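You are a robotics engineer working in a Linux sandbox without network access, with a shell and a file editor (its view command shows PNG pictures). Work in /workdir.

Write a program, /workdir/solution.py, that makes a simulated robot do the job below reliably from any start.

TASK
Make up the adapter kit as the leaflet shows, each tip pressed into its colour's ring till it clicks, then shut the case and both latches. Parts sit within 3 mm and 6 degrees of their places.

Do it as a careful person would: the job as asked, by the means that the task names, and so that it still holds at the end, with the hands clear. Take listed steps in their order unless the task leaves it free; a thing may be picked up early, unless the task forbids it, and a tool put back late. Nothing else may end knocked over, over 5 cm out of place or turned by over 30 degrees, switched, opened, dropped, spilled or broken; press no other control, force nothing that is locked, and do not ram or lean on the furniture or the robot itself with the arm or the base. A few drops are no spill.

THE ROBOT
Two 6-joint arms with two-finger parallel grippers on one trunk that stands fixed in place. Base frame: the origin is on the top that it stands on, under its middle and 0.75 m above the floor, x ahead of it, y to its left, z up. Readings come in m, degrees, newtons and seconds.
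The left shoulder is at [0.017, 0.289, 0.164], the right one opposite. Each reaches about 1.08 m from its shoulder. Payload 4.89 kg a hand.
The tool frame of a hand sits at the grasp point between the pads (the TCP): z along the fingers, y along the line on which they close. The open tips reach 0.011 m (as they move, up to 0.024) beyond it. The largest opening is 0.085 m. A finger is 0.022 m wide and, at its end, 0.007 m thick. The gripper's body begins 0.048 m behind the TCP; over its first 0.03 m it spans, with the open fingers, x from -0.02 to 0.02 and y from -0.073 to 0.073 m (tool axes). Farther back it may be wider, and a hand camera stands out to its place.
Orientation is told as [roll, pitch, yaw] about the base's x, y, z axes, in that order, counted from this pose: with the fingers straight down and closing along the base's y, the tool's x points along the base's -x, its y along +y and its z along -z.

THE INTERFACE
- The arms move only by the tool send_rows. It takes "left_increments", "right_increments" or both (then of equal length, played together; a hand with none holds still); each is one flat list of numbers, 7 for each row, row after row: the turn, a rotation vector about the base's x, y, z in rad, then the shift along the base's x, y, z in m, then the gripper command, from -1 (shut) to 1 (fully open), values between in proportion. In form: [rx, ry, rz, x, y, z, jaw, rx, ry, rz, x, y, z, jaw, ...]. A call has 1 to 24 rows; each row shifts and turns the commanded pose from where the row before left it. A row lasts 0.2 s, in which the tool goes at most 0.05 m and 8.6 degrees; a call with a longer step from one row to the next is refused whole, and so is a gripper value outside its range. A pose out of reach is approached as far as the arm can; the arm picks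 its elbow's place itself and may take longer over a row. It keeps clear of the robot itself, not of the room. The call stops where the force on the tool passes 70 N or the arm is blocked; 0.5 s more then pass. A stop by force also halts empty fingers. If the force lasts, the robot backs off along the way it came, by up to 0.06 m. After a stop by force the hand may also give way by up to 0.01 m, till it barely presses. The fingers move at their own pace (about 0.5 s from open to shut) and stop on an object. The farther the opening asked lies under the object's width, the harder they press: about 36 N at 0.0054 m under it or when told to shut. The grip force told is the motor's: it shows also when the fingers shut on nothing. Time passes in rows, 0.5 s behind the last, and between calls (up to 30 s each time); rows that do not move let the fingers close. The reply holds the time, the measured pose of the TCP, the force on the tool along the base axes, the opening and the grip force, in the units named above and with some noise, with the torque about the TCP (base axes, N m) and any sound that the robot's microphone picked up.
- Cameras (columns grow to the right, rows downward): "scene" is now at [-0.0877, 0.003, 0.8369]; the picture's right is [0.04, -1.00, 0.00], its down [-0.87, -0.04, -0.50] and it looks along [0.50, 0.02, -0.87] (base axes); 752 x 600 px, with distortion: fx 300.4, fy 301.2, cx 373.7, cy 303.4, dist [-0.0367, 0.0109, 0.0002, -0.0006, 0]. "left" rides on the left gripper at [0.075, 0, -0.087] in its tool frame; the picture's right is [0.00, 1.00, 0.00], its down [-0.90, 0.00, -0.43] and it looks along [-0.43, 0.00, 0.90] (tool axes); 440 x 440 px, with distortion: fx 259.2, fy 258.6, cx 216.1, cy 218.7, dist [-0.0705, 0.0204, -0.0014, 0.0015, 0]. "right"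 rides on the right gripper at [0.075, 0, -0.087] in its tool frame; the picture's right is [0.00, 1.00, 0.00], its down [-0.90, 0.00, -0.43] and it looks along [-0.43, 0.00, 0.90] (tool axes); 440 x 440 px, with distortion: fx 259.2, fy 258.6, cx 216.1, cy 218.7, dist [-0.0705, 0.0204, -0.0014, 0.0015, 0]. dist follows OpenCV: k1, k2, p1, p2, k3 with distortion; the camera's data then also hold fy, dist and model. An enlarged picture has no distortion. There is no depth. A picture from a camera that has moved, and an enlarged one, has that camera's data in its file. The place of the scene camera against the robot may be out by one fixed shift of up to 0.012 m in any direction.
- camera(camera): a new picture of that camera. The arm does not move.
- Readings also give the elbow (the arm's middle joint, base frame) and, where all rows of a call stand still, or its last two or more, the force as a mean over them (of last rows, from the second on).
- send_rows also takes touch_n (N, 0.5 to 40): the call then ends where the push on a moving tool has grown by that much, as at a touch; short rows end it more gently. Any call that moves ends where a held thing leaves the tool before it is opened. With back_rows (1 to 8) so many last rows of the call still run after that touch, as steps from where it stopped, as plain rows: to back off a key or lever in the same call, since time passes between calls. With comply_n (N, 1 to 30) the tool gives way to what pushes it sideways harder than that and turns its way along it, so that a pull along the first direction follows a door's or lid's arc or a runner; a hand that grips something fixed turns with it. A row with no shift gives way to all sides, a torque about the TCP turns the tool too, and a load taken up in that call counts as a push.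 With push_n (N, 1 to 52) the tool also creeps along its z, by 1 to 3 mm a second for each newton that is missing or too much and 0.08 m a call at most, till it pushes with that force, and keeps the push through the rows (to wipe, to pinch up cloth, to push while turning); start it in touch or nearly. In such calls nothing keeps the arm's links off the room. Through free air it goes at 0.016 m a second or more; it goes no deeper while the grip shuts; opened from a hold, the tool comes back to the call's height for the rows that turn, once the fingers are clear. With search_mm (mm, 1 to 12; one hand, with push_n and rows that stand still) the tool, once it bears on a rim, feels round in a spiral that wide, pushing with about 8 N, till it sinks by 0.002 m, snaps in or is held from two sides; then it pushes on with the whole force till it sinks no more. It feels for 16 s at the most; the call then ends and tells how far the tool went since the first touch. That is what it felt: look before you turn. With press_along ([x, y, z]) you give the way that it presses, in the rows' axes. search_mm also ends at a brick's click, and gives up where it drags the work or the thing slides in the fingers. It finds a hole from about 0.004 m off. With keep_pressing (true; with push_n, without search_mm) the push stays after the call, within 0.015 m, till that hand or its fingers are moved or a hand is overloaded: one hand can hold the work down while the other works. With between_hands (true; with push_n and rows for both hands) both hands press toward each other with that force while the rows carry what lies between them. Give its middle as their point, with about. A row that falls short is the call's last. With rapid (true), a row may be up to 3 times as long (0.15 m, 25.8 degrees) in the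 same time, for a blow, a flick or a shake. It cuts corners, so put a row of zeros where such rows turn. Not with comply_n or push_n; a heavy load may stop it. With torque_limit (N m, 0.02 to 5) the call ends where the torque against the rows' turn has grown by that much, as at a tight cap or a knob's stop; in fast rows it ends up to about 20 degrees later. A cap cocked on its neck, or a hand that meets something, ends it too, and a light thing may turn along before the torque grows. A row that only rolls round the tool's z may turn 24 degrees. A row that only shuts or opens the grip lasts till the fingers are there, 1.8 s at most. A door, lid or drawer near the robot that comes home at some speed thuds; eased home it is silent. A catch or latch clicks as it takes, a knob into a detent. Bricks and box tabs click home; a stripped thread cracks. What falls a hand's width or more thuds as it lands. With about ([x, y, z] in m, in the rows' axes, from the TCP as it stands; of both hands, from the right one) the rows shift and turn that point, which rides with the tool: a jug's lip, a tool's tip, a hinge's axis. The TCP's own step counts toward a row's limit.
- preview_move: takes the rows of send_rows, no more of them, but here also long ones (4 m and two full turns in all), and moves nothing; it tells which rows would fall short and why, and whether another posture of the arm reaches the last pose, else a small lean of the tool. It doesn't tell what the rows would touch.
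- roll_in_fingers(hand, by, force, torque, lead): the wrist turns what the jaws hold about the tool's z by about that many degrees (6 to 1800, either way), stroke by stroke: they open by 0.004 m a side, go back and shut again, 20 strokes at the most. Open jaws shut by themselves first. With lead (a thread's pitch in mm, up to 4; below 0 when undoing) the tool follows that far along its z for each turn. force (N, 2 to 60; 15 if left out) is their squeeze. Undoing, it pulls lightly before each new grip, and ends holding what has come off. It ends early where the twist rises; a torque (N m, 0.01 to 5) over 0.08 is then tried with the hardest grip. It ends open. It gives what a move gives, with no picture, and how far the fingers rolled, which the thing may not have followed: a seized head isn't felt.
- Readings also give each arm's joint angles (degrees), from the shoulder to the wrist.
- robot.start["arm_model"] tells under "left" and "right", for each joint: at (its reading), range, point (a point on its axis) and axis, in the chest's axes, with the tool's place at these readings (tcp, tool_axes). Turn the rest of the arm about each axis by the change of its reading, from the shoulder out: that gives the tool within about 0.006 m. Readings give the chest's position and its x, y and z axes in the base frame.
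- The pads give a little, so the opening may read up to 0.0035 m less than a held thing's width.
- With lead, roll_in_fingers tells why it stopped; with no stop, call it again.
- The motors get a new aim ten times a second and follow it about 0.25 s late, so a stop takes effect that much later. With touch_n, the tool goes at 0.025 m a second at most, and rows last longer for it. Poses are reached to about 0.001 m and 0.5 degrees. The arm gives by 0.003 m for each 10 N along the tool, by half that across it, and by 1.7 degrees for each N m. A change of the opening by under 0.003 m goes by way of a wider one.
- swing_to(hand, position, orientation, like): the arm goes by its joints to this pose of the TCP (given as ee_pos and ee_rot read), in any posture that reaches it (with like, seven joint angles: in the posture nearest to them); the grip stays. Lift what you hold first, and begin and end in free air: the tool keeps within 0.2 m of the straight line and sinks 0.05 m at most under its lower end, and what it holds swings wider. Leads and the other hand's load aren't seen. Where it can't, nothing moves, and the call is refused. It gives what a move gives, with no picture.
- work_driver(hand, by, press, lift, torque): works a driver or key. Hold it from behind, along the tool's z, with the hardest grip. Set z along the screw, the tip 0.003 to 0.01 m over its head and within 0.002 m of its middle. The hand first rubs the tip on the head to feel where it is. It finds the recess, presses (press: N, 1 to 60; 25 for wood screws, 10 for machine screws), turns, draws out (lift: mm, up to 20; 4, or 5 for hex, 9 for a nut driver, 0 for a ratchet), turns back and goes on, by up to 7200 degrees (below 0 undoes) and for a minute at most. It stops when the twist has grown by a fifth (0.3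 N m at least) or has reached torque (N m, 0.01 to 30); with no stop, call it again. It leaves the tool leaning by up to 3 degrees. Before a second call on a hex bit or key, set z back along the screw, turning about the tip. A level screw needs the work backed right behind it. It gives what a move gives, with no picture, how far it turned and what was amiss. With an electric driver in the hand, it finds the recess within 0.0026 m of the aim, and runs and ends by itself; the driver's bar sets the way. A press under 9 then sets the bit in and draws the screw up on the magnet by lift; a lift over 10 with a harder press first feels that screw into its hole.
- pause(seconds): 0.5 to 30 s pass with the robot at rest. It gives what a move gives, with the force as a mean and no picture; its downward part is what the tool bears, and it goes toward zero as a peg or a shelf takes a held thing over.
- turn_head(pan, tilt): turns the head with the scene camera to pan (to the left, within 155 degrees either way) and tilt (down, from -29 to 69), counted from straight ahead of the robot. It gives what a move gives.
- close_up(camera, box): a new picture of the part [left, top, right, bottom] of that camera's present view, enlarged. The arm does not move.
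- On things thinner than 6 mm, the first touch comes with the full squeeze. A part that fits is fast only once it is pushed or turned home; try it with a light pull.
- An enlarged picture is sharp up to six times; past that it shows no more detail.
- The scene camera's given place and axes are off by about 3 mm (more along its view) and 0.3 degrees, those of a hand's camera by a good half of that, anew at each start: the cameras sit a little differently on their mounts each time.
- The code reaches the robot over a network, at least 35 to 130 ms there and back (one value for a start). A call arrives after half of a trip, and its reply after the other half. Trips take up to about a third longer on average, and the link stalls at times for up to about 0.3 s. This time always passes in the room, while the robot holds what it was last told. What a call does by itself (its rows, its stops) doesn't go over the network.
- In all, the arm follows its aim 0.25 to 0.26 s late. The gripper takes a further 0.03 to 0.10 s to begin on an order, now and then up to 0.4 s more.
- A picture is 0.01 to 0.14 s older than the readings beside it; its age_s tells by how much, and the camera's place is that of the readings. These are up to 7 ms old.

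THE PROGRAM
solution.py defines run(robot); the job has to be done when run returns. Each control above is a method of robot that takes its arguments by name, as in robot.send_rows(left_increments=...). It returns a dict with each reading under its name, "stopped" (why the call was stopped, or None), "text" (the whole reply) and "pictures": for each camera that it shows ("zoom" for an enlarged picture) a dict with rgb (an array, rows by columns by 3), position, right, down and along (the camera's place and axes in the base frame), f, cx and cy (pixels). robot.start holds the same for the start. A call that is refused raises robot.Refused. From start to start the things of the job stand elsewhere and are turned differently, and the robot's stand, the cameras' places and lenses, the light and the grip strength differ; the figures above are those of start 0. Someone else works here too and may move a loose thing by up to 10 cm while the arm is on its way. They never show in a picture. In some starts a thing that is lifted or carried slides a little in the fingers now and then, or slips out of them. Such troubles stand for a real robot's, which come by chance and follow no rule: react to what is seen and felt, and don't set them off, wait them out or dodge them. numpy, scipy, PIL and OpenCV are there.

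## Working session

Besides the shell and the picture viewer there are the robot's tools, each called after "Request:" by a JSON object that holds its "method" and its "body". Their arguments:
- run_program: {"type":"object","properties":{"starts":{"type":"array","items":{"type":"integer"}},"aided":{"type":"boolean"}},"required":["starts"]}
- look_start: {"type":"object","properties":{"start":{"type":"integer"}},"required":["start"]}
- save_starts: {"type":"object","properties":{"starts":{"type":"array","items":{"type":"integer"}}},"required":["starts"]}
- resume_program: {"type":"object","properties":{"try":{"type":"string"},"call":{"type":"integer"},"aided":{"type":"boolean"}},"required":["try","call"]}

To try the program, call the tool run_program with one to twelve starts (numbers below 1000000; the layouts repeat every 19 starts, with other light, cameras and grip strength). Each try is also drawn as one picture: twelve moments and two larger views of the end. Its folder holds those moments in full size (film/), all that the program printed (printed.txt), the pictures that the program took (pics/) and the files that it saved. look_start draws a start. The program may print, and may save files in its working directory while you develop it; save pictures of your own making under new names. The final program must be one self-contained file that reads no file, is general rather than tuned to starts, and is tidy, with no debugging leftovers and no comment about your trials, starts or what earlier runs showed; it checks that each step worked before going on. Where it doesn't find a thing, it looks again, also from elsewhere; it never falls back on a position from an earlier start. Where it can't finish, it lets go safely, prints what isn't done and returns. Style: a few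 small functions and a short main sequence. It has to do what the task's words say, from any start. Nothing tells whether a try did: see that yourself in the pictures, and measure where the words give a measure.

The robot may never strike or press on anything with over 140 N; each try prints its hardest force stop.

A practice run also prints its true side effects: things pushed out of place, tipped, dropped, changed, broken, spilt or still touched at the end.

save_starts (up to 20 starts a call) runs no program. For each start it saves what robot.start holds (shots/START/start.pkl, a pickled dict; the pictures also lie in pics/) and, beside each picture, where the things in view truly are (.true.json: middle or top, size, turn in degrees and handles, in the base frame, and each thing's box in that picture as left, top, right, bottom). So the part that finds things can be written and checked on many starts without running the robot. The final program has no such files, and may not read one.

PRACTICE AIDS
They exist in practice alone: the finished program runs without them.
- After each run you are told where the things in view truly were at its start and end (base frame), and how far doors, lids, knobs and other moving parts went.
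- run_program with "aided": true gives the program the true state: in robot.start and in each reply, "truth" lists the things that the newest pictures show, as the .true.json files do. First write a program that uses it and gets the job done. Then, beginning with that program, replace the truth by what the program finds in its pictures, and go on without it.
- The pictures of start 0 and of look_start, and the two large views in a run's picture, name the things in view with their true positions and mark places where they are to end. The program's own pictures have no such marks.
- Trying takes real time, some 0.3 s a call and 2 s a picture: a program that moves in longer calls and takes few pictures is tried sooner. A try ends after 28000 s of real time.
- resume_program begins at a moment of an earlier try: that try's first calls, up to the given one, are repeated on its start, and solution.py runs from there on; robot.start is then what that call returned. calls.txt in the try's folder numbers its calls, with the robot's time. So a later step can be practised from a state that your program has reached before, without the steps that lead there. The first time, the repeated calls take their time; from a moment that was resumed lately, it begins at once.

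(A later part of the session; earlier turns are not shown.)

```bash
cd /workdir/dev; ls -la . src tails; wc -l src/*.py
```

```text
.:
total 240
drwxr-xr-x 4 agent agent  4096 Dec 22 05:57 .
drwxr-xr-x 9 agent agent  4096 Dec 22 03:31 ..
-rw-r--r-- 1 agent agent  2468 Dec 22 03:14 ba.py
-rw-r--r-- 1 agent agent  1859 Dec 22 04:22 ba2.py
-rw-r--r-- 1 agent agent  2353 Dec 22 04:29 ba3.py
-rwxr-xr-x 1 agent agent   175 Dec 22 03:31 build.sh
-rw-r--r-- 1 agent agent 19033 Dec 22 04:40 cal.pkl
-rw-r--r-- 1 agent agent   248 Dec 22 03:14 cal7.npy
-rw-r--r-- 1 agent agent  5053 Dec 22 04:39 common.py
-rw-r--r-- 1 agent agent   363 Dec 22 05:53 ed.py
-rw-r--r-- 1 agent agent   823 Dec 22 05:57 evalplan.py
-rw-r--r-- 1 agent agent  1975 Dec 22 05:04 evalrec.py
-rw-r--r-- 1 agent agent 64479 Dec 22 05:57 kit.py
-rw-r--r-- 1 agent agent  2583 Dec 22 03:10 lib0.py
-rw-r--r-- 1 agent agent  1178 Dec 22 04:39 mkcal.py
-rw-r--r-- 1 agent agent  1229 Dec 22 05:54 mkworlds.py
-rw-r--r-- 1 agent agent  1355 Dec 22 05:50 mock.py
-rw-r--r-- 1 agent agent   917 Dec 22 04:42 ov.py
-rw-r--r-- 1 agent agent   886 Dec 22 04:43 ovt.py
-rw-r--r-- 1 agent agent 52323 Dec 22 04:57 rec.pkl
-rw-r--r-- 1 agent agent  1357 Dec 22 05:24 replay.py
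-rw-r--r-- 1 agent agent   570 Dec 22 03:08 sheet.py
-rw-r--r-- 1 agent agent   480 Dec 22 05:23 sheet2.py
drwxr-xr-x 2 agent agent  4096 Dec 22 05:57 src
drwxr-xr-x 2 agent agent  4096 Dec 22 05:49 tails
-rw-r--r-- 1 agent agent  2703 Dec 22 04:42 tune.py

src:
total 88
drwxr-xr-x 2 agent agent  4096 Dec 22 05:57 .
drwxr-xr-x 4 agent agent  4096 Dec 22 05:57 ..
-rw-r--r-- 1 agent agent  8656 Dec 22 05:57 10_geometry.py
-rw-r--r-- 1 agent agent  6164 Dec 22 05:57 20_kit.py
-rw-r--r-- 1 agent agent  3430 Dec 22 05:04 30_vision.py
-rw-r--r-- 1 agent agent  4934 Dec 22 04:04 32_fit.py
-rw-r--r-- 1 agent agent 12280 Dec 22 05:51 34_find.py
-rw-r--r-- 1 agent agent  5643 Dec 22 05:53 36_survey.py
-rw-r--r-- 1 agent agent  7700 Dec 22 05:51 40_motion.py
-rw-r--r-- 1 agent agent  8261 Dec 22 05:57 50_world.py
-rw-r--r-- 1 agent agent  7411 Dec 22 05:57 60_plan.py

tails:
total 32
drwxr-xr-x 2 agent agent 4096 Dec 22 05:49 .
drwxr-xr-x 4 agent agent 4096 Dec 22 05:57 ..
-rw-r--r-- 1 agent agent 2399 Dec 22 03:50 collect.py
-rw-r--r-- 1 agent agent 2713 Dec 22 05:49 dbg.py
-rw-r--r-- 1 agent agent 1471 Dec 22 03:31 selfcol.py
-rw-r--r-- 1 agent agent  349 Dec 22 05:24 survey.py
-rw-r--r-- 1 agent agent 1854 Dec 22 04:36 t.py
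-rw-r--r-- 1 agent agent 2617 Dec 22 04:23 touch.py
  228 src/10_geometry.py
  120 src/20_kit.py
   78 src/30_vision.py
   85 src/32_fit.py
  220 src/34_find.py
   98 src/36_survey.py
  140 src/40_motion.py
  159 src/50_world.py
  125 src/60_plan.py
 1253 total
```

```bash
cd /workdir/dev; cat src/00*.py src/10_geometry.py src/20_kit.py
```

```text
"""Pack the universal adapter kit in the leaflet's order, shut the case and latch it.

Lengths are in metres, angles in degrees, poses are 4 x 4 matrices in the base frame.
"""
import collections
import functools
import itertools

import cv2
import numpy as np
from scipy import ndimage
from scipy.spatial import ConvexHull
from scipy.spatial.transform import Rotation

MM = 0.001
DOWN = np.diag([-1.0, 1.0, -1.0, 1.0])  # the tool with its fingers straight down


class Trouble(Exception):
    """A step did not work out."""


# ---------------------------------------------------------------- geometry

def shift(x=0.0, y=0.0, z=0.0):
    T = np.eye(4)
    T[:3, 3] = x, y, z
    return T


def turn(axis, angle):
    i, j = {"x": (1, 2), "y": (2, 0), "z": (0, 1)}[axis]
    c, s = np.cos(np.radians(angle)), np.sin(np.radians(angle))
    T = np.eye(4)
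    T[i, i], T[i, j], T[j, i], T[j, j] = c, -s, s, c
    return T


def twist(v):
    """The pose given by a shift and a rotation vector."""
    T = shift(*v[:3])
    T[:3, :3] = Rotation.from_rotvec(v[3:]).as_matrix()
    return T


def inverse(T):
    return np.linalg.inv(T)


def apply(T, points):
    return np.asarray(points) @ T[:3, :3].T + T[:3, 3]


def change(A, B):
    """Shift and rotation vector, in base axes, that lead from pose A to pose B."""
    return np.r_[B[:3, 3] - A[:3, 3], Rotation.from_matrix(B[:3, :3] @ A[:3, :3].T).as_rotvec()]


def changed(T, v):
    out = twist(v)
    out[:3, :3] = out[:3, :3] @ T[:3, :3]
    out[:3, 3] += T[:3, 3]
    return out


def gap(A, B):
    """Distance and angle between two poses."""
    v = change(A, B)
    return np.linalg.norm(v[:3]), np.degrees(np.linalg.norm(v[3:]))


def angle_between(a, b):
    return np.degrees(np.arctan2(np.linalg.norm(np.cross(a, b)), np.dot(a, b)))


def heading(T):
    return np.degrees(np.arctan2(T[1, 0], T[0, 0]))


def box(x, y, z, frame=np.eye(4)):
    """A box, as (pose, half sizes), from its ranges in mm along the axes of a frame."""
    ranges = np.array([x, y, z]) * MM
    return frame @ shift(*ranges.mean(1)), np.abs(ranges[:, 1] - ranges[:, 0]) / 2


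def corners(boxes):
    return [apply(frame, half * list(itertools.product((-1, 1), repeat=3))) for frame, half in boxes]


def ball(centre, radius):
    ways = np.array([way for way in itertools.product((-1, 0, 1), repeat=3) if any(way)])
    return centre + radius * ways / np.linalg.norm(ways, axis=1, keepdims=True)


def local(points, boxes):
    """The points in the frame of each box, and the boxes' half sizes."""
    frames = np.array([b[0] for b in boxes])
    return (points[None] - frames[:, None, :3, 3]) @ frames[:, :3, :3], np.array([b[1] for b in boxes])[:, None]


def separations(points, boxes):
    """Distance of each point from each box; below zero inside it."""
    inside, half = local(points, boxes)
    x, y, z = np.moveaxis(np.abs(inside) - half, 2, 0)
    outside = np.sqrt(np.maximum(x, 0) ** 2 + np.maximum(y, 0) ** 2 + np.maximum(z, 0) ** 2)
    return outside + np.minimum(np.maximum(np.maximum(x, y), z), 0)


def distances(points, boxes):
    return separations(points, boxes).min(0)


def hidden(eye, points, boxes):
    """Which points have a box between them and the eye."""
    if not boxes:
        return np.zeros(len(points), bool)
    ends, half = local(points, boxes)
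    start, _ = local(eye[None], boxes)
    way = ends - start + 1e-12
    a, b = (-half - start) / way, (half - start) / way
    enter, leave = np.minimum(a, b).max(2), np.maximum(a, b).min(2)
    return ((enter < leave) & (enter < 0.997) & (leave > 0)).any(0)


def skin(boxes, pitch):
    """Points all over the faces of the boxes."""
    out = []
    for frame, half in boxes:
        axes = [np.linspace(-h, h, int(np.ceil(2 * h / pitch)) + 1) for h in half]
        grid = np.stack(np.meshgrid(*axes), -1).reshape(-1, 3)
        out.append(apply(frame, grid[(np.abs(grid) > half - 1e-9).any(1)]))
    return np.vstack(out)


# ---------------------------------------------------------------- the robot's shape

SIDES = ("left", "right")
MIRROR = np.diag([1.0, -1.0, 1.0, 1.0])  # the left arm is the mirror image of the right one
BASE = np.array([0.06, -0.42, 0.164])
UPPER, FORE, OFFSET, WRIST, TOOL = 0.425, 0.392, 0.134, 0.1, 0.242
LENS = np.array([0.075, 0.0, -0.087])  # the hand camera's place in the tool frame
JOINT_RANGE = np.array([[-168, 168], [-93, 110], [8, 157], [-64, 271], [15, 165], [-172, 172]])
PARKED = np.array([20.0, -25.0, 65.0, 40.0, 90.0, 0.0])  # clear of the other arm and of the scene camera's view


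def arm_frames(side, joints):
    """The tool's pose and the corners of the arm, from the shoulder outward."""
    pan, lift, bend, pitch, yaw, roll = joints
    T = shift(*BASE) @ turn("z", pan) @ turn("y", lift)
    corners = [BASE, apply(T, [0, 0.138, 0]), apply(T, [0, 0.138, UPPER])]
    for step in (shift(z=UPPER) @ turn("y", bend), shift(z=FORE), turn("y", -pitch) @ shift(y=OFFSET),
                 shift(x=WRIST) @ turn("x", 90 - yaw)):
        T = T @ step
        corners.append(T[:3, 3])
    T = T @ shift(z=-TOOL) @ DOWN @ turn("z", roll)
    return (T, np.array(corners)) if side == "right" else (MIRROR @ T @ MIRROR, apply(MIRROR, corners))


def arm_joints(side, T, slack=0):
    """The joint angles, elbow up, that put the tool at T; None if there are none."""
    T = T if side == "right" else MIRROR @ T @ MIRROR
    x, z = T[:3, 0], T[:3, 2]
    wrist = T[:3, 3] - TOOL * z - BASE
    if np.hypot(*wrist[:2]) < OFFSET * 1.05:
        return None
    pan = np.arctan2(wrist[1], wrist[0]) - np.arcsin(OFFSET / np.hypot(*wrist[:2]))
    ahead, left = np.array([np.cos(pan), np.sin(pan), 0]), np.array([-np.sin(pan), np.cos(pan), 0])
    slope = np.arctan2(-z @ ahead, -z[2])
    link = np.cos(slope) * ahead - [0, 0, np.sin(slope)]
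    out, up = (wrist - WRIST * link) @ ahead, (wrist - WRIST * link)[2]
    cosine = (out ** 2 + up ** 2 - UPPER ** 2 - FORE ** 2) / (2 * UPPER * FORE)
    if abs(cosine) > 1:
        return None
    bend = np.arccos(cosine)
    lift = np.arctan2(out, up) - np.arctan2(FORE * np.sin(bend), UPPER + FORE * cosine)
    roll = np.arctan2(x @ np.cross(link, z), -x @ link)
    joints = np.degrees([pan, lift, bend, lift + bend - slope, np.arccos(z @ left), roll])
    return joints if ((joints > JOINT_RANGE[:, 0] - slack) & (joints < JOINT_RANGE[:, 1] + slack)).all() else None


def fingertip(opening):
    """How far the fingertips reach beyond the TCP."""
    return np.sqrt(0.0575 ** 2 - (opening / 2 - 0.0057) ** 2) - 0.033


def finger_boxes(opening):
    h, end = opening / 2 / MM, fingertip(opening) / MM
    return [box((-wide, wide), (s * h, s * (h + thick)), (end - top, end - foot))
            for s in (-1, 1) for wide, thick, foot, top in ((11, 7.5, 0, 38), (7.5, 13.5, 6, 42), (14, 33, 41, 60))]


def palm_boxes(opening):
    h = opening / 2 / MM
    return [box((-19.5, 19.5), (-64 - h / 4, 64 + h / 4), (-95, -53)),
            box((-18, 18), (-min(h + 44, 75), min(h + 44, 75)), (-53, fingertip(opening) / MM - 60)),
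            box((-36, 36), (-36, 36), (-150, -93)),
            box((64, 98), (-19, 19), (-117, -78)), box((36, 70), (-8, 8), (-127, -100))]


def beads(a, b, radius):
    """Spheres (x, y, z, radius) that fill the link from a to b."""
    centres = np.linspace(a, b, int(np.linalg.norm(np.subtract(b, a)) / 0.04) + 2)
    return np.c_[centres, np.full(len(centres), radius)]


def arm_spheres(side, joints):
    """The tool's pose, and spheres for the upper arm, the forearm, the wrist and the gripper."""
    T, (base, shoulder, elbow, knee, wrist1, wrist2, wrist3) = arm_frames(side, joints)
    upper = [beads(base * [1, 1, 0], base, 0.062), beads(base, base + 1.08 * (shoulder - base), 0.062),
             beads(shoulder, elbow, 0.055), beads(elbow, knee, 0.06)]
    wrist = [beads(wrist1, wrist2 + 0.1 * (wrist2 - wrist1), 0.043), beads(wrist2, wrist3, 0.043),
             beads(apply(T, [0, 0, -0.255]), apply(T, [0, 0, -0.135]), 0.041)]
    return T, np.vstack(upper), beads(knee, wrist1, 0.043), np.vstack(wrist), carried(T, GRIPPER)


def carried(T, spheres):
    return np.c_[apply(T, spheres[:, :3]), spheres[:, 3]]


def spacing(a, b):
    """The narrowest gap between two sets of spheres."""
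    return (np.linalg.norm(a[:, None, :3] - b[None, :, :3], axis=2) - a[:, None, 3] - b[None, :, 3]).min()


GRIPPER = np.vstack([[0, 0, -0.11, 0.041], beads([0, -0.055, -0.07], [0, 0.055, -0.07], 0.022),
                     beads([0, -0.05, -0.025], [0, 0.05, -0.025], 0.022),
                     beads([0.04, 0, -0.115], [0.08, 0, -0.097], 0.025)])
POLE = beads([0, 0, 0], [-0.04, 0, 0.85], 0.035)


# ---------------------------------------------------------------- the kit's shapes, in mm

def prism(corners, bottom, top):
    return np.array([[x, y, z] for x, y in corners for z in (bottom, top)], float)


def circle(radius, x=0.0, y=0.0, count=24):
    angles = np.linspace(0, 2 * np.pi, count, endpoint=False)
    return np.c_[x + radius * np.cos(angles), y + radius * np.sin(angles)]


def rectangle(length, width, x=0.0, y=0.0, angle=0.0, corner=0.0):
    centres = np.array([[1, 1], [-1, 1], [-1, -1], [1, -1]]) * (np.array([length, width]) / 2 - corner)
    rim = np.vstack([circle(corner, *centre)[6 * k:6 * k + 7] for k, centre in enumerate(centres)]) if corner else centres
    return rim @ turn("z", angle)[:2, :2].T + [x, y]


def rounded(length, width, height, corner):
    layers = [(corner * (1 - np.cos(a)), height / 2 - corner * (1 - np.sin(a))) for a in np.radians([0, 30, 60, 89])]
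    return np.vstack([prism(rectangle(length - 2 * inset, width - 2 * inset, corner=corner - inset), -z, z)
                      for inset, z in layers])


class Shape:
    """A thing made of convex pieces, whose outlines show in a picture. The first piece is its body."""

    def __init__(self, *pieces):
        self.pieces = [np.float64(piece) * MM for piece in pieces]
        self.points = np.vstack(self.pieces)
        self.solids = [ConvexHull(piece).equations for piece in self.pieces if np.ptp(piece, axis=0).min() > 0]
        self.bounds = [box(*zip(piece.min(0), piece.max(0))) for piece in pieces]

    def boxes(self, pose):
        return [(pose @ frame, half) for frame, half in self.bounds]

    def hides(self, eye, points):
        """Which of these points on it are behind one of its own pieces."""
        out = np.zeros(len(points), bool)
        for faces in self.solids:
            start = faces[:, :3] @ eye + faces[:, 3] + 0.25 * MM
            way = (points - eye) @ faces[:, :3].T + 1e-12
            cut = -start / way
            enter, leave = np.where(way < 0, cut, 0).max(1), np.where(way > 0, cut, 1).min(1)
            out |= enter < np.minimum(leave, 1)
        return out


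def mains_head(*pins):
    return Shape(rounded(38, 34, 20.4, 2.8), *pins)


def barrel_tip(pin):
    body = np.vstack([prism(circle(5.95), -11.5, 10.6), prism(circle(5.3), 11.5, 11.5)])
    shape = Shape(body, prism(circle(pin / 2), -21.5, -11.5), prism(circle(5.9), -4.3, -4.3))
    shape.bounds[::2] = [box((-5.7, 5.7), (-2.7, 2.7), (-11.5, 11.5), turn("z", angle)) for angle in (0, 60)]
    shape.bounds.append(box((-5.7, 5.7), (-2.7, 2.7), (-11.5, 11.5), turn("z", 120)))
    return shape


FOAM = 19.3
TIPS = dict(white=3.0, yellow=3.5, orange=4.0, red=4.5, pink=4.8, purple=5.0, blue=5.5, teal=6.0, green=6.3, black=6.5)
RINGS = {colour: 26 * k - 117.0 for k, colour in enumerate(TIPS)}
POCKETS = {"brick": (-68, 116.5), "lead": (69.3, 116.5), "car plug": (99.2, 51.7),
           "EU": (-110.6, 51.8), "UK": (-60.8, 51.8), "US": (-11.1, 51.8), "AU": (38.3, 51.8)}
SHAPES = {
    "brick": Shape(rounded(110, 46, 30.3, 4), prism(rectangle(107.6, 43.6, corner=2.8), 14.1, 14.1)),
    "lead": Shape(np.vstack([prism(rectangle(99.5 - 2 * inset, 33.3 - 2 * inset, corner=16.6 - inset), -z, z)
                             for inset, z in ((0, 9), (0.9, 11.1), (3, 12))]), prism(rectangle(9.5, 32.6), -10.8, 11.8)),
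    "car plug": Shape(rounded(38.4, 22.7, 23, 2.3) - [14.9, 0, 0],
                      np.vstack([prism(circle(10), 4, 23.5), prism(circle(6), 29, 29)])[:, ::-1],
                      prism(circle(2.3), 29, 33.7)[:, ::-1]),
    "EU": mains_head(prism([(17.1, 0), (12.2, 6.7), (-12.2, 6.7), (-17.1, 0), (-12.2, -6.7), (12.2, -6.7)], 10, 20),
                     *[prism(circle(2, x, 0, 8), 20, 38.2) for x in (-9.5, 9.5)]),
    "UK": mains_head(prism(rectangle(3.8, 7.8, 0, 10.6), 10, 31.8),
                     *[prism(rectangle(6.2, 3.8, x, -11.5), 10, 27.7) for x in (-11, 11)]),
    "US": mains_head(*[prism(rectangle(1.3, 6.2, x, 0), 10, 25.9) for x in (-6.4, 6.4)]),
    "AU": mains_head(*[prism(rectangle(1.4, 6.2, 6.9 * s, 0, 30 * s), 10, 26.7) for s in (-1, 1)]),
    **{colour: barrel_tip(pin) for colour, pin in TIPS.items()}}
HEADS = ("EU", "UK", "US", "AU")
HEAD_BODY = mains_head()
RING_ROW = Shape(*[prism(circle(10.25, x, count=48), FOAM, FOAM) for x in RINGS.values()])
HOLES = list(itertools.product((-80, -40, 0, 40, 80), (-77.5, -22.5)))
BOARD = Shape(prism(rectangle(230, 205), 0, 16), *[prism(circle(4, x, y), 16, 16) for x, y in HOLES])
TRAY = Shape(prism(rectangle(220, 170, corner=12), 12, 12))
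PAINT = {"white": (1.53, 1.5, 1.5), "yellow": (1.6, 1.32, 0.29), "orange": (1.67, 0.77, 0.26),  # the foam is 1
         "red": (1.42, 0.28, 0.29), "pink": (1.73, 1.03, 1.32), "purple": (0.83, 0.4, 1.2), "blue": (0.1, 0.53, 1.42),
         "teal": (0.03, 1.35, 1.45), "green": (0.03, 1.0, 0.42), "black": (0.27, 0.27, 0.28),
         "wood": (1.26, 0.8, 0.24), "shade": (0.95, 0.52, 0.14), "board": (1.07, 0.84, 0.6), "case": (0.25, 0.42, 0.6)}


ORDER = ("lead", "brick", "UK", "EU", "US", "AU", "car plug",
         "pink", "red", "orange", "yellow", "white", "black", "green", "teal", "blue", "purple")
TYPICAL = {"brick": 0.7, "lead": 0.52, "car plug": 0.62, "head": 0.77, "tip": 0.6}  # the score of a true fit


def kind(name):
    return "tip" if name in TIPS else "head" if name in HEADS else name


def seat(name):
    """Where a part belongs, in the frame of the case."""
    if name in TIPS:
        return shift(RINGS[name] * MM, 0, 30.3 * MM)
    return shift(*np.array(POCKETS[name]) * MM, 8.2 * MM - SHAPES[name].points[:, 2].min())


def spins(name):
    """The turns that leave a part as it was."""
    if name == "car plug":
        return [turn("x", angle) for angle in range(0, 360, 90)]
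    return [turn("z", angle) for angle in range(0, 360, 15 if name in TIPS else 360 if name in ("UK", "AU") else 180)]


def misfit(name, A, B):
    """Distance and angle between two poses of a part, as far as they can be told apart."""
    if name in TIPS:
        return gap(A, B)[0], angle_between(A[:3, 2], B[:3, 2])
    return min((gap(A @ T, B) for T in spins(name)), key=lambda g: g[1])cat: 'src/00*.py': No such file or directory
```

```bash
cd /workdir/dev; cat src/30_vision.py src/32_fit.py src/34_find.py
```

```text
# ---------------------------------------------------------------- pictures

def camera_pose(picture):
    T = shift(*picture["position"])
    T[:3, :3] = np.transpose([picture["right"], picture["down"], picture["along"]])
    return T


class View:
    """A picture without distortion, and the camera that took it."""

    def __init__(self, rgb, pose, f, centre, covers=(), white=None):
        self.rgb, self.pose, self.f, self.centre = np.float32(rgb), pose, f, np.array(centre)
        self.covers = list(covers)  # boxes that were in the way then
        self.white = white  # the foam's colour in this camera
        self.apart, self.bright, self.blurred, self.likes = None, None, {}, {}

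    @property
    def eye(self):
        return self.pose[:3, 3]

    @property
    def middle(self):
        return np.array(self.rgb.shape[1::-1]) / 2

    def project(self, points):
        seen = (np.asarray(points) - self.eye) @ self.pose[:3, :3]
        return self.f * seen[..., :2] / np.maximum(seen[..., 2:], 0.01) + self.centre

    def ray(self, pixels):
        way = (pixels - self.centre) / self.f @ self.pose[:3, :2].T + self.pose[:3, 2]
        return way / np.linalg.norm(way, axis=-1, keepdims=True)

    def at_height(self, pixels, z):
        way = self.ray(pixels)
        return self.eye + way * (z - self.eye[2]) / np.minimum(way[..., 2:], -0.05)

    def inside(self, pixels, border=2):
        return ((pixels > border) & (pixels < np.array(self.rgb.shape[1::-1]) - 1 - border)).all(-1)

    def pixel_size(self, point):
        return (point - self.eye) @ self.pose[:3, 2] / self.f

    def smoothed(self, step):
        """The picture in a logarithmic scale, smooth enough to be sampled every so many pixels."""
        level = int(round(2 * np.log2(step)))
        if level not in self.blurred:
            self.blurred[level] = cv2.GaussianBlur(np.log(self.rgb + 25), (0, 0), 0.3 + 0.5 * 2 ** (level / 2))
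        return self.blurred[level]

    def sample(self, pixels, image=None):
        image = self.rgb if image is None else image
        return cv2.remap(image, np.float32(pixels), None, cv2.INTER_LINEAR, borderMode=cv2.BORDER_REPLICATE)

    def at(self, points):
        return self.sample(self.project(points)[None])[0]


class Camera:
    """Takes enlarged pictures, and knows how it truly sits on its mount."""

    def __init__(self, robot, name):
        self.robot, self.name, self.offset, self.error, self.white = robot, name, np.zeros(3), np.eye(4), None
        picture = robot.camera(camera=name)["pictures"][name]
        self.whole = View(picture["rgb"], camera_pose(picture), picture["f"], (picture["cx"], picture["cy"]))

    def shoot(self, pose, points, covers=()):
        """A picture that holds these points, with the camera at this pose."""
        self.whole.pose = pose
        pixels, size = self.whole.project(points), np.array(self.whole.rgb.shape[1::-1])
        span = size * np.clip((np.ptp(pixels, axis=0) / size).max(), 1 / 6, 1)
        corner = np.clip((pixels.min(0) + pixels.max(0) - span) / 2, 0, size - span)
        part = [int(v) for v in np.r_[corner, corner + span].round()]
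        picture = self.robot.close_up(camera=self.name, box=part)["pictures"]["zoom"]
        return View(picture["rgb"], shift(*-self.offset) @ camera_pose(picture) @ self.error, picture["f"],
                    (picture["cx"] - 0.5, picture["cy"] - 0.5), covers, self.white)


# ---------------------------------------------------------------- fitting shapes to pictures

def outline(shape, pose, view, pitch, covers=()):
    """Points on the visible outlines of a shape, their normals in the picture, and their pieces' numbers."""
    points, normals, owners = [], [], []
    for number, piece in enumerate(shape.pieces):
        pixels = view.project(apply(pose, piece))
        order = cv2.convexHull(np.float32(pixels), returnPoints=False)[:, 0]
        order = np.r_[order, order[0]]
        sides = np.diff(pixels[order], axis=0)
        lengths = np.linalg.norm(sides, axis=1) + 1e-9
        ends = np.cumsum(lengths)
        along = np.arange(0.5, ends[-1] * view.pixel_size(pose[:3, 3]) / pitch) * pitch / view.pixel_size(pose[:3, 3])
        side = np.minimum(np.searchsorted(ends, along), len(ends) - 1)
        back = ((ends[side] - along) / lengths[side])[:, None]
        points.append(piece[order[side]] * back + piece[order[side + 1]] * (1 - back))
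        normals.append((sides / lengths[:, None])[side, ::-1] * [1, -1])
        owners.append(np.full(len(side), number))
    points, normals, owners = np.vstack(points), np.vstack(normals), np.concatenate(owners)
    placed = apply(pose, points)
    seen = view.inside(view.project(placed)) & ~hidden(view.eye, placed, view.covers + list(covers))
    seen &= ~shape.hides(apply(inverse(pose), view.eye), points)
    return points[seen], normals[seen], owners[seen]


def nearest_edges(view, pixels, normals, reach):
    """For each pixel, how far along its normal the likeliest edge lies, and how clear that edge is."""
    step = max(reach / 10, 0.7)
    offsets = np.arange(-13, 14) * step
    image = view.smoothed(step)
    colours = view.sample(pixels[:, None] + normals[:, None] * offsets[:, None], image)
    across = view.sample(pixels[:, None] + normals[:, None] * offsets[:, None]
                         + (normals[:, ::-1] * [1, -1] * 2 * step)[:, None], image) - colours
    slope = np.linalg.norm(colours[:, 2:] - colours[:, :-2], axis=2)
    slope = np.maximum(slope - 0.7 * np.linalg.norm(across, axis=2)[:, 1:-1], 0)
    before, here, after = slope[:, :-2], slope[:, 1:-1], slope[:, 2:]
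    liking = np.sqrt(here) * (here >= before) * (here > after) * np.exp(-(offsets[2:-2] / reach) ** 2)
    rows, best = np.arange(len(pixels)), liking.argmax(1)
    before, here, after = before[rows, best], here[rows, best], after[rows, best]
    finer = np.clip((after - before) / (2 * (2 * here - before - after) + 1e-9), -0.5, 0.5)
    return offsets[2:-2][best] + finer * step, here ** 2 / (here ** 2 + 0.06 ** 2) * (liking[rows, best] > 0)


def fit(shape, views, poses, spread, reaches, covers=()):
    """Bring the shape's outlines onto the edges in the views.

    poses(v) gives its pose in each view for the unknowns v, which are expected within their spread.
    Returns v, and for each view the share of the outline that lies on an edge.
    """
    v, spread = np.zeros(len(spread)), np.array(spread)
    pitch = max(np.linalg.norm(np.ptp(shape.points, axis=0)) / 70, 0.8 * MM)
    for reach in reaches:
        marks = []
        for view, pose in zip(views, poses(v)):
            points, normals, _ = outline(shape, pose, view, pitch, covers)
            size = view.pixel_size(pose[:3, 3])
            pixels, span = view.project(apply(pose, points)), max(reach * MM / size, 2.0)
            offsets, clear = nearest_edges(view, pixels, normals, span) if len(points) else (np.zeros(0),) * 2
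            marks.append((points, normals, pixels + normals * offsets[:, None], clear, span / 3))

        def misses(u):
            return [((view.project(apply(pose, points)) - edges) * normals).sum(1) / tolerance
                    for view, pose, (points, normals, edges, _, tolerance) in zip(views, poses(u), marks)]

        start = np.concatenate(misses(v))
        slopes = np.transpose([(np.concatenate(misses(v + 0.01 * d)) - start) * 100 for d in np.diag(spread)])
        clear, move = np.concatenate([mark[3] for mark in marks]), np.zeros(len(v))
        for width in (9, 3, 1, 1):
            weights = 0.1 * clear / (1 + (start + slopes @ move) ** 2 / width) ** 2
            move = -np.linalg.solve((slopes.T * weights) @ slopes + np.eye(len(v)),
                                    (slopes.T * weights) @ start + v / spread)
        v = v + move * spread
    return v, [(mark[3] * np.exp(-miss ** 2 / 2)).sum() / (len(miss) + 5) for mark, miss in zip(marks, misses(v))]


FLAT = (0.02, 0.02, 1e-6, 1e-6, 1e-6, 0.2)  # it lies flat at a known height
FREE = (0.02, 0.02, 0.02, 0.4, 0.4, 0.4)


def refine(shape, pose, views, spread=FREE, reaches=(3, 2, 1.3, 0.8, 0.6), covers=()):
    """The pose near the given one that suits the views best, and how well it suits each."""
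    v, shares = fit(shape, views, lambda u: [changed(pose, u)] * len(views), spread, reaches, covers)
    return changed(pose, v), shares


# ---------------------------------------------------------------- recognising things

def likeness(view, paint):
    """How much each pixel looks like this paint, from 0 to 1. "grey" is any grey, "white" is more so if bright."""
    if paint not in view.likes:
        view.likes[paint] = compare(view, paint)
    return view.likes[paint]


def compare(view, paint):
    if view.apart is None:
        blur = max(0.4 * MM / view.pixel_size(view.at_height(view.middle, 0)), 0.8)
        rgb = cv2.GaussianBlur(view.rgb, (0, 0), blur) / np.float32(view.white) + 0.01
        hue, view.bright = rgb / rgb.sum(2, keepdims=True), rgb.max(2)
        view.apart = {name: np.linalg.norm(hue - np.float32(colour) / sum(colour), axis=2)
                      for name, colour in PAINT.items() if name != "black"}
    own = {"black": ["white"], "grey": ["white"], "wood": ["wood", "shade"]}.get(paint, [paint])
    near = np.min([view.apart[name] for name in own], axis=0)
    other = np.min([image for name, image in view.apart.items() if name not in own], axis=0)
    like = ramp(other / (near + other + 1e-6), 0.35, 0.7)
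    if paint == "black":
        return ramp(near, 0.2, 0.1) * ramp(view.bright, 0.7, 0.45)
    if paint == "white":
        return like * (0.55 * ramp(view.bright, 0.3, 0.6) + 0.45 * ramp(view.bright, 1.0, 1.5))
    return like


def ramp(values, zero, one):
    return np.clip((values - zero) / (one - zero), 0, 1)


def silhouette(view, solids, grow=0.0):
    """Where these convex point sets show in the view."""
    mask = np.zeros(view.rgb.shape[:2], np.uint8)
    for points in solids:
        if view.pixel_size(points).min() * view.f < 0.01:  # it reaches behind the camera
            continue
        hull = cv2.convexHull(np.int32(view.project(points).clip(-9999, 9999).round()))
        cv2.fillConvexPoly(mask, hull, 1)
        if grow:
            cv2.polylines(mask, [hull], True, 1, int(2 * grow / view.pixel_size(points[0])) + 1)
    return mask > 0


def match(view, image, drawing, z, pitch, yaws, border=0):
    """The score and pose of the best place in the image for a drawing of something flat at height z."""
    corners = np.array([view.at_height(2 * view.middle * c, z) for c in ((0, 0), (1, 0), (1, 1), (0, 1))])
    centre = view.at_height(view.middle, z)
    corners = centre + (corners - centre).clip(-0.6, 0.6)
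    image = cv2.GaussianBlur(np.float32(image), (0, 0), pitch / view.pixel_size(centre) / 2)
    square, found = np.float32([[0, 0], [20, 0], [20, 20], [0, 20]]), []
    for yaw in yaws:
        turned, half = apply(turn("z", -yaw), corners), (np.array(drawing.shape[1::-1]) - 1) / 2
        frame = turn("z", yaw) @ shift(*turned.min(0) - np.r_[half * pitch / 2, 0])
        size = np.maximum(np.ptp(turned, axis=0)[:2] / pitch + half, 2 * half + 1).astype(int)
        near = apply(inverse(frame), centre)[:2] / pitch + square
        warp = cv2.getPerspectiveTransform(np.float32(view.project(apply(frame, np.c_[near * pitch, [0] * 4]))), np.float32(near))
        top = cv2.warpPerspective(image, warp, tuple(size), borderValue=border)
        _, score, _, at = cv2.minMaxLoc(cv2.matchTemplate(top, drawing, cv2.TM_CCORR))
        found.append((score, frame @ shift(*(at + half) * pitch)))
    return max(found, key=lambda f: f[0])


def patch(length, width, pitch, moat=3, band=6):
    """A drawing that scores 1 on a rectangle of this size (mm) with nothing like it around."""
    reach = [int((side / 2 + moat + band) * MM / pitch) for side in (width, length)]
    y, x = np.mgrid[-reach[0]:reach[0] + 1, -reach[1]:reach[1] + 1] * pitch / MM
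    out = np.maximum(abs(x) - length / 2, abs(y) - width / 2)
    return np.float32((out <= 0) / (out <= 0).sum() - 2 * (out > moat) / (out > moat).sum())


def find_case(view, yaws=range(0, 360, 4)):
    """The case's pose, with its origin on the table under the middle of the rings, and how well it fits."""
    y, x = np.mgrid[-5:6, -45:46] * 3.0
    drawing = np.zeros((11, 91, 3), np.float32)
    for colour, middle in RINGS.items():
        disc, rim = np.hypot(x - middle, y) < 9.5, abs(np.hypot(x - middle, y) - 13) < 2
        drawing += (disc / disc.sum() - rim / rim.sum())[..., None] * np.log(np.add(PAINT[colour], 0.3) / 1.3)
    _, pose = match(view, np.log(view.rgb + 25), drawing, FOAM * MM, 3 * MM, yaws, (4.5,) * 3)
    pose, (share,) = refine(RING_ROW, shift(z=-FOAM * MM) @ pose, [view], FLAT, (6, 4, 2.5, 1.5, 1))
    return pose, share


def foam_colour(view, case):
    between = [[x + 13, y, FOAM] for x in list(RINGS.values())[:-1] for y in (-8, 8)]
    return np.median(view.at(apply(case, np.array(between) * MM)), axis=0)


def crossing(views, pixels):
    """The point nearest to the rays through these pixels, and how far it is from them."""
    across = [np.eye(3) - np.outer(way, way) for way in (v.ray(p) for v, p in zip(views, pixels))]
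    point = np.linalg.solve(sum(across), sum(a @ v.eye for a, v in zip(across, views)))
    return point, max(np.linalg.norm(a @ (point - v.eye)) for a, v in zip(across, views))


def guesses(shape, views, masks, near, turns):
    """For each turn, the pose at which the shape covers the masks best; the best ones first."""
    pitch = np.linalg.norm(np.ptp(shape.points, axis=0)) / 36
    small = []
    for view, mask in zip(views, masks):
        scale = view.pixel_size(near) / pitch
        image = cv2.resize(np.float32(mask), None, fx=scale, fy=scale, interpolation=cv2.INTER_AREA)
        small.append(View(np.pad(image, 20), view.pose, view.f * scale, (view.centre + 0.5) * scale + 19.5))
    found = []
    for rotation in turns:
        pose, pixels, scores = shift(*near) @ rotation, [], []
        for view in small:
            origin = view.project(near)
            stencil = View(np.zeros((51, 51)), view.pose, view.f, view.centre - origin + 25)
            inner = silhouette(stencil, [apply(pose, piece) for piece in shape.pieces if np.ptp(piece, axis=0).min() > 7 * MM])
            outer = ndimage.binary_dilation(inner, iterations=3) & ~inner
            response = cv2.filter2D(view.rgb, -1, inner / inner.sum() - 0.7 * outer / outer.sum())
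            y, x = np.indices(response.shape)
            _, score, _, at = cv2.minMaxLoc(response - (np.hypot(x - origin[0], y - origin[1]) * pitch / 0.05) ** 4)
            pixels.append(np.array(at))
            scores.append(score)
        point, miss = crossing(small, pixels)
        found.append((np.mean(scores) - 10 * miss, shift(*point) @ rotation))
    return sorted(found, key=lambda f: -f[0])


def rests(name):
    """The turns in which a part may be met, as far as its outline tells them apart."""
    if name in TIPS:
        return [np.eye(4)] + [turn("z", yaw) @ turn("y", tilt) for tilt in (50, 90) for yaw in range(0, 360, 24)]
    if name in HEADS:
        leans = [(0, 0)] + [(way, tilt) for tilt, step in ((26, 45), (55, 30), (85, 30)) for way in range(0, 360, step)]
        return [turn("z", way) @ turn("y", tilt) @ turn("z", spin) for way, tilt in leans for spin in range(0, 90, 22)]
    return [turn("z", yaw) for yaw in range(0, 360 if name == "car plug" else 180, 10)]


def paint_of(name):
    return name if name in TIPS else "black" if name == "car plug" else "white"


def filled(shape, pose, view, image):
    """The mean of the image over the shape's body."""
    inside = silhouette(view, [apply(pose, shape.pieces[0])])
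    return image[inside].sum() / (inside.sum() + 1)


def rate(name, pose, views, covers):
    """How well the views bear out that this part is at this pose, from 0 to 1."""
    shape, hits = SHAPES[name], np.zeros((2, 2))
    for view in views:
        points, normals, owners = outline(shape, pose, view, 0.5 * MM, covers)
        if len(points):
            size = view.pixel_size(pose[:3, 3])
            offsets, clear = nearest_edges(view, view.project(apply(pose, points)), normals, max(0.7 * MM / size, 2))
            found = clear * np.exp(-(offsets * size / (0.45 * MM)) ** 2)
            hits += [[found[part].sum(), part.sum()] for part in (owners == 0, owners > 0)]
    edges = hits[:, 0] / (hits[:, 1] + 30)
    colour = np.mean([filled(shape, pose, view, likeness(view, paint_of(name))) for view in views])
    sunk = ramp(apply(pose, shape.points)[:, 2].min(), -4 * MM, -1.5 * MM)
    sunk *= ramp(distances(pose[None, :3, 3], covers)[0], -2 * MM, MM) if covers and name in TIPS else 1
    return edges[:len(shape.pieces)].mean() * min(colour / 0.35, 1) * sunk


def flats(shape, pose, within, boxes):
    """Poses near the given one in which the shape lies flat on the table, or on or in one of the boxes."""
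    tops = [frame[2, 3] + half[2] for frame, half in boxes if half[:2].min() > 0.05 and frame[2, 2] > 0.99
            and (abs(apply(inverse(frame), pose[:3, 3]))[:2] < half[:2] + 0.008).all()]
    levels = np.array([0] + tops + [top - 10.3 * MM for top in tops if top > 0.015])
    axis = np.abs(pose[2, :3]).argmax()
    up = np.sign(pose[2, axis]) * pose[:3, axis]
    if np.ptp(shape.points[:, 0]) < 15 * MM and axis != 2:  # a tip lies on any side
        up = np.array([0, 0, 1]) - pose[2, 2] * pose[:3, 2]
    axle, angle = np.cross(up, [0, 0, 1]) + 1e-12, angle_between(up, [0, 0, 1])
    pose = changed(pose, np.r_[0, 0, 0, axle / np.linalg.norm(axle) * np.radians(angle)])
    rises = levels - apply(pose, shape.points)[:, 2].min()
    return [shift(z=rise) @ pose for rise in rises if abs(rise) < within * MM and angle < 3 * within]


Fit = collections.namedtuple("Fit", "score name pose spread")


def best(fits, count):
    return sorted(fits, key=lambda f: -f.score)[:count]


def recognise(names, views, near, covers=()):
    """The best fit to two or more views of one of these like parts near this pose, and its lead over other readings."""
    name = names[0]
    shape, masks = HEAD_BODY if name in HEADS else SHAPES[name], [likeness(view, paint_of(name)) for view in views]

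    def attempt(name, start, spread, reaches=(3, 2, 1.3, 0.8)):
        pose, shares = refine(SHAPES.get(name, shape), start, views, spread, reaches, covers)
        score = rate(name, pose, views, covers) if name else np.mean(shares)
        return Fit(score * (1.1 if spread is FLAT else 1), name, pose, spread)

    def variants(starts):
        if name not in HEADS:
            ends = [np.eye(4)] + [turn("y", 180)] * (name in TIPS)
            return [attempt(name, pose @ T, spread, (4, 3, 2, 1.3, 0.8)) for pose, spread in starts for T in ends]
        bodies = best([attempt(None, *start, (4, 3, 2, 1.3, 0.8)) for start in starts], 3)
        turns = [turn("x", flip) @ turn("z", spin) for flip in (0, 180) for spin in (0, 90, 180, 270)]
        return [attempt(head, body.pose @ T, body.spread) for body in bodies for T in turns for head in names
                if (head in ("UK", "AU") or T[:2, 0].sum() > 0)
                and apply(body.pose @ T, SHAPES[head].points)[:, 2].min() > -6 * MM]

    guessed = [near] + [pose for _, pose in guesses(shape, views, masks, near[:3, 3], rests(name))]
    level = [near] + [pose for pose in guessed[1:] if abs(pose[2, :3]).max() > 0.99]
    fits, chance = [], np.random.default_rng(len(views))
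    jolts = np.repeat([np.ptp(shape.points, axis=0).max() / 30, 0.07], 3)
    for k in range(3):
        fits += variants([(pose, FREE) for pose in guessed[7 * k:7 * k + 7]]
                         + [(flat, FLAT) for pose in level[3 * k:3 * k + 3] for flat in flats(shape, pose, 7, covers)])
        for _ in range(3):
            fits += [attempt(f.name, changed(f.pose, chance.normal(size=6) * np.minimum(f.spread, jolts)), f.spread)
                     for f in best(fits, 3)]
        if not 0.2 < best(fits + [Fit(0, name, near, FREE)], 1)[0].score / TYPICAL[kind(name)] < 0.88:
            break
    for f in best(fits, 1):
        lying = [attempt(f.name, flat, FLAT, (2, 1.3, 0.8, 0.6)) for flat in flats(SHAPES[f.name], f.pose, 2.5, covers)]
        fits += [g._replace(score=max(g.score, f.score + 0.001)) for g in best(lying, 1) if g.score > 0.75 * f.score]
    top, *others = best(fits + [Fit(0, name, near, FREE)] * 2, len(fits) + 2)
    rivals = [f.score for f in others if f.name != top.name or misfit(top.name, f.pose, top.pose)[1] > 45]
    return top, top.score - max(rivals, default=0)
```

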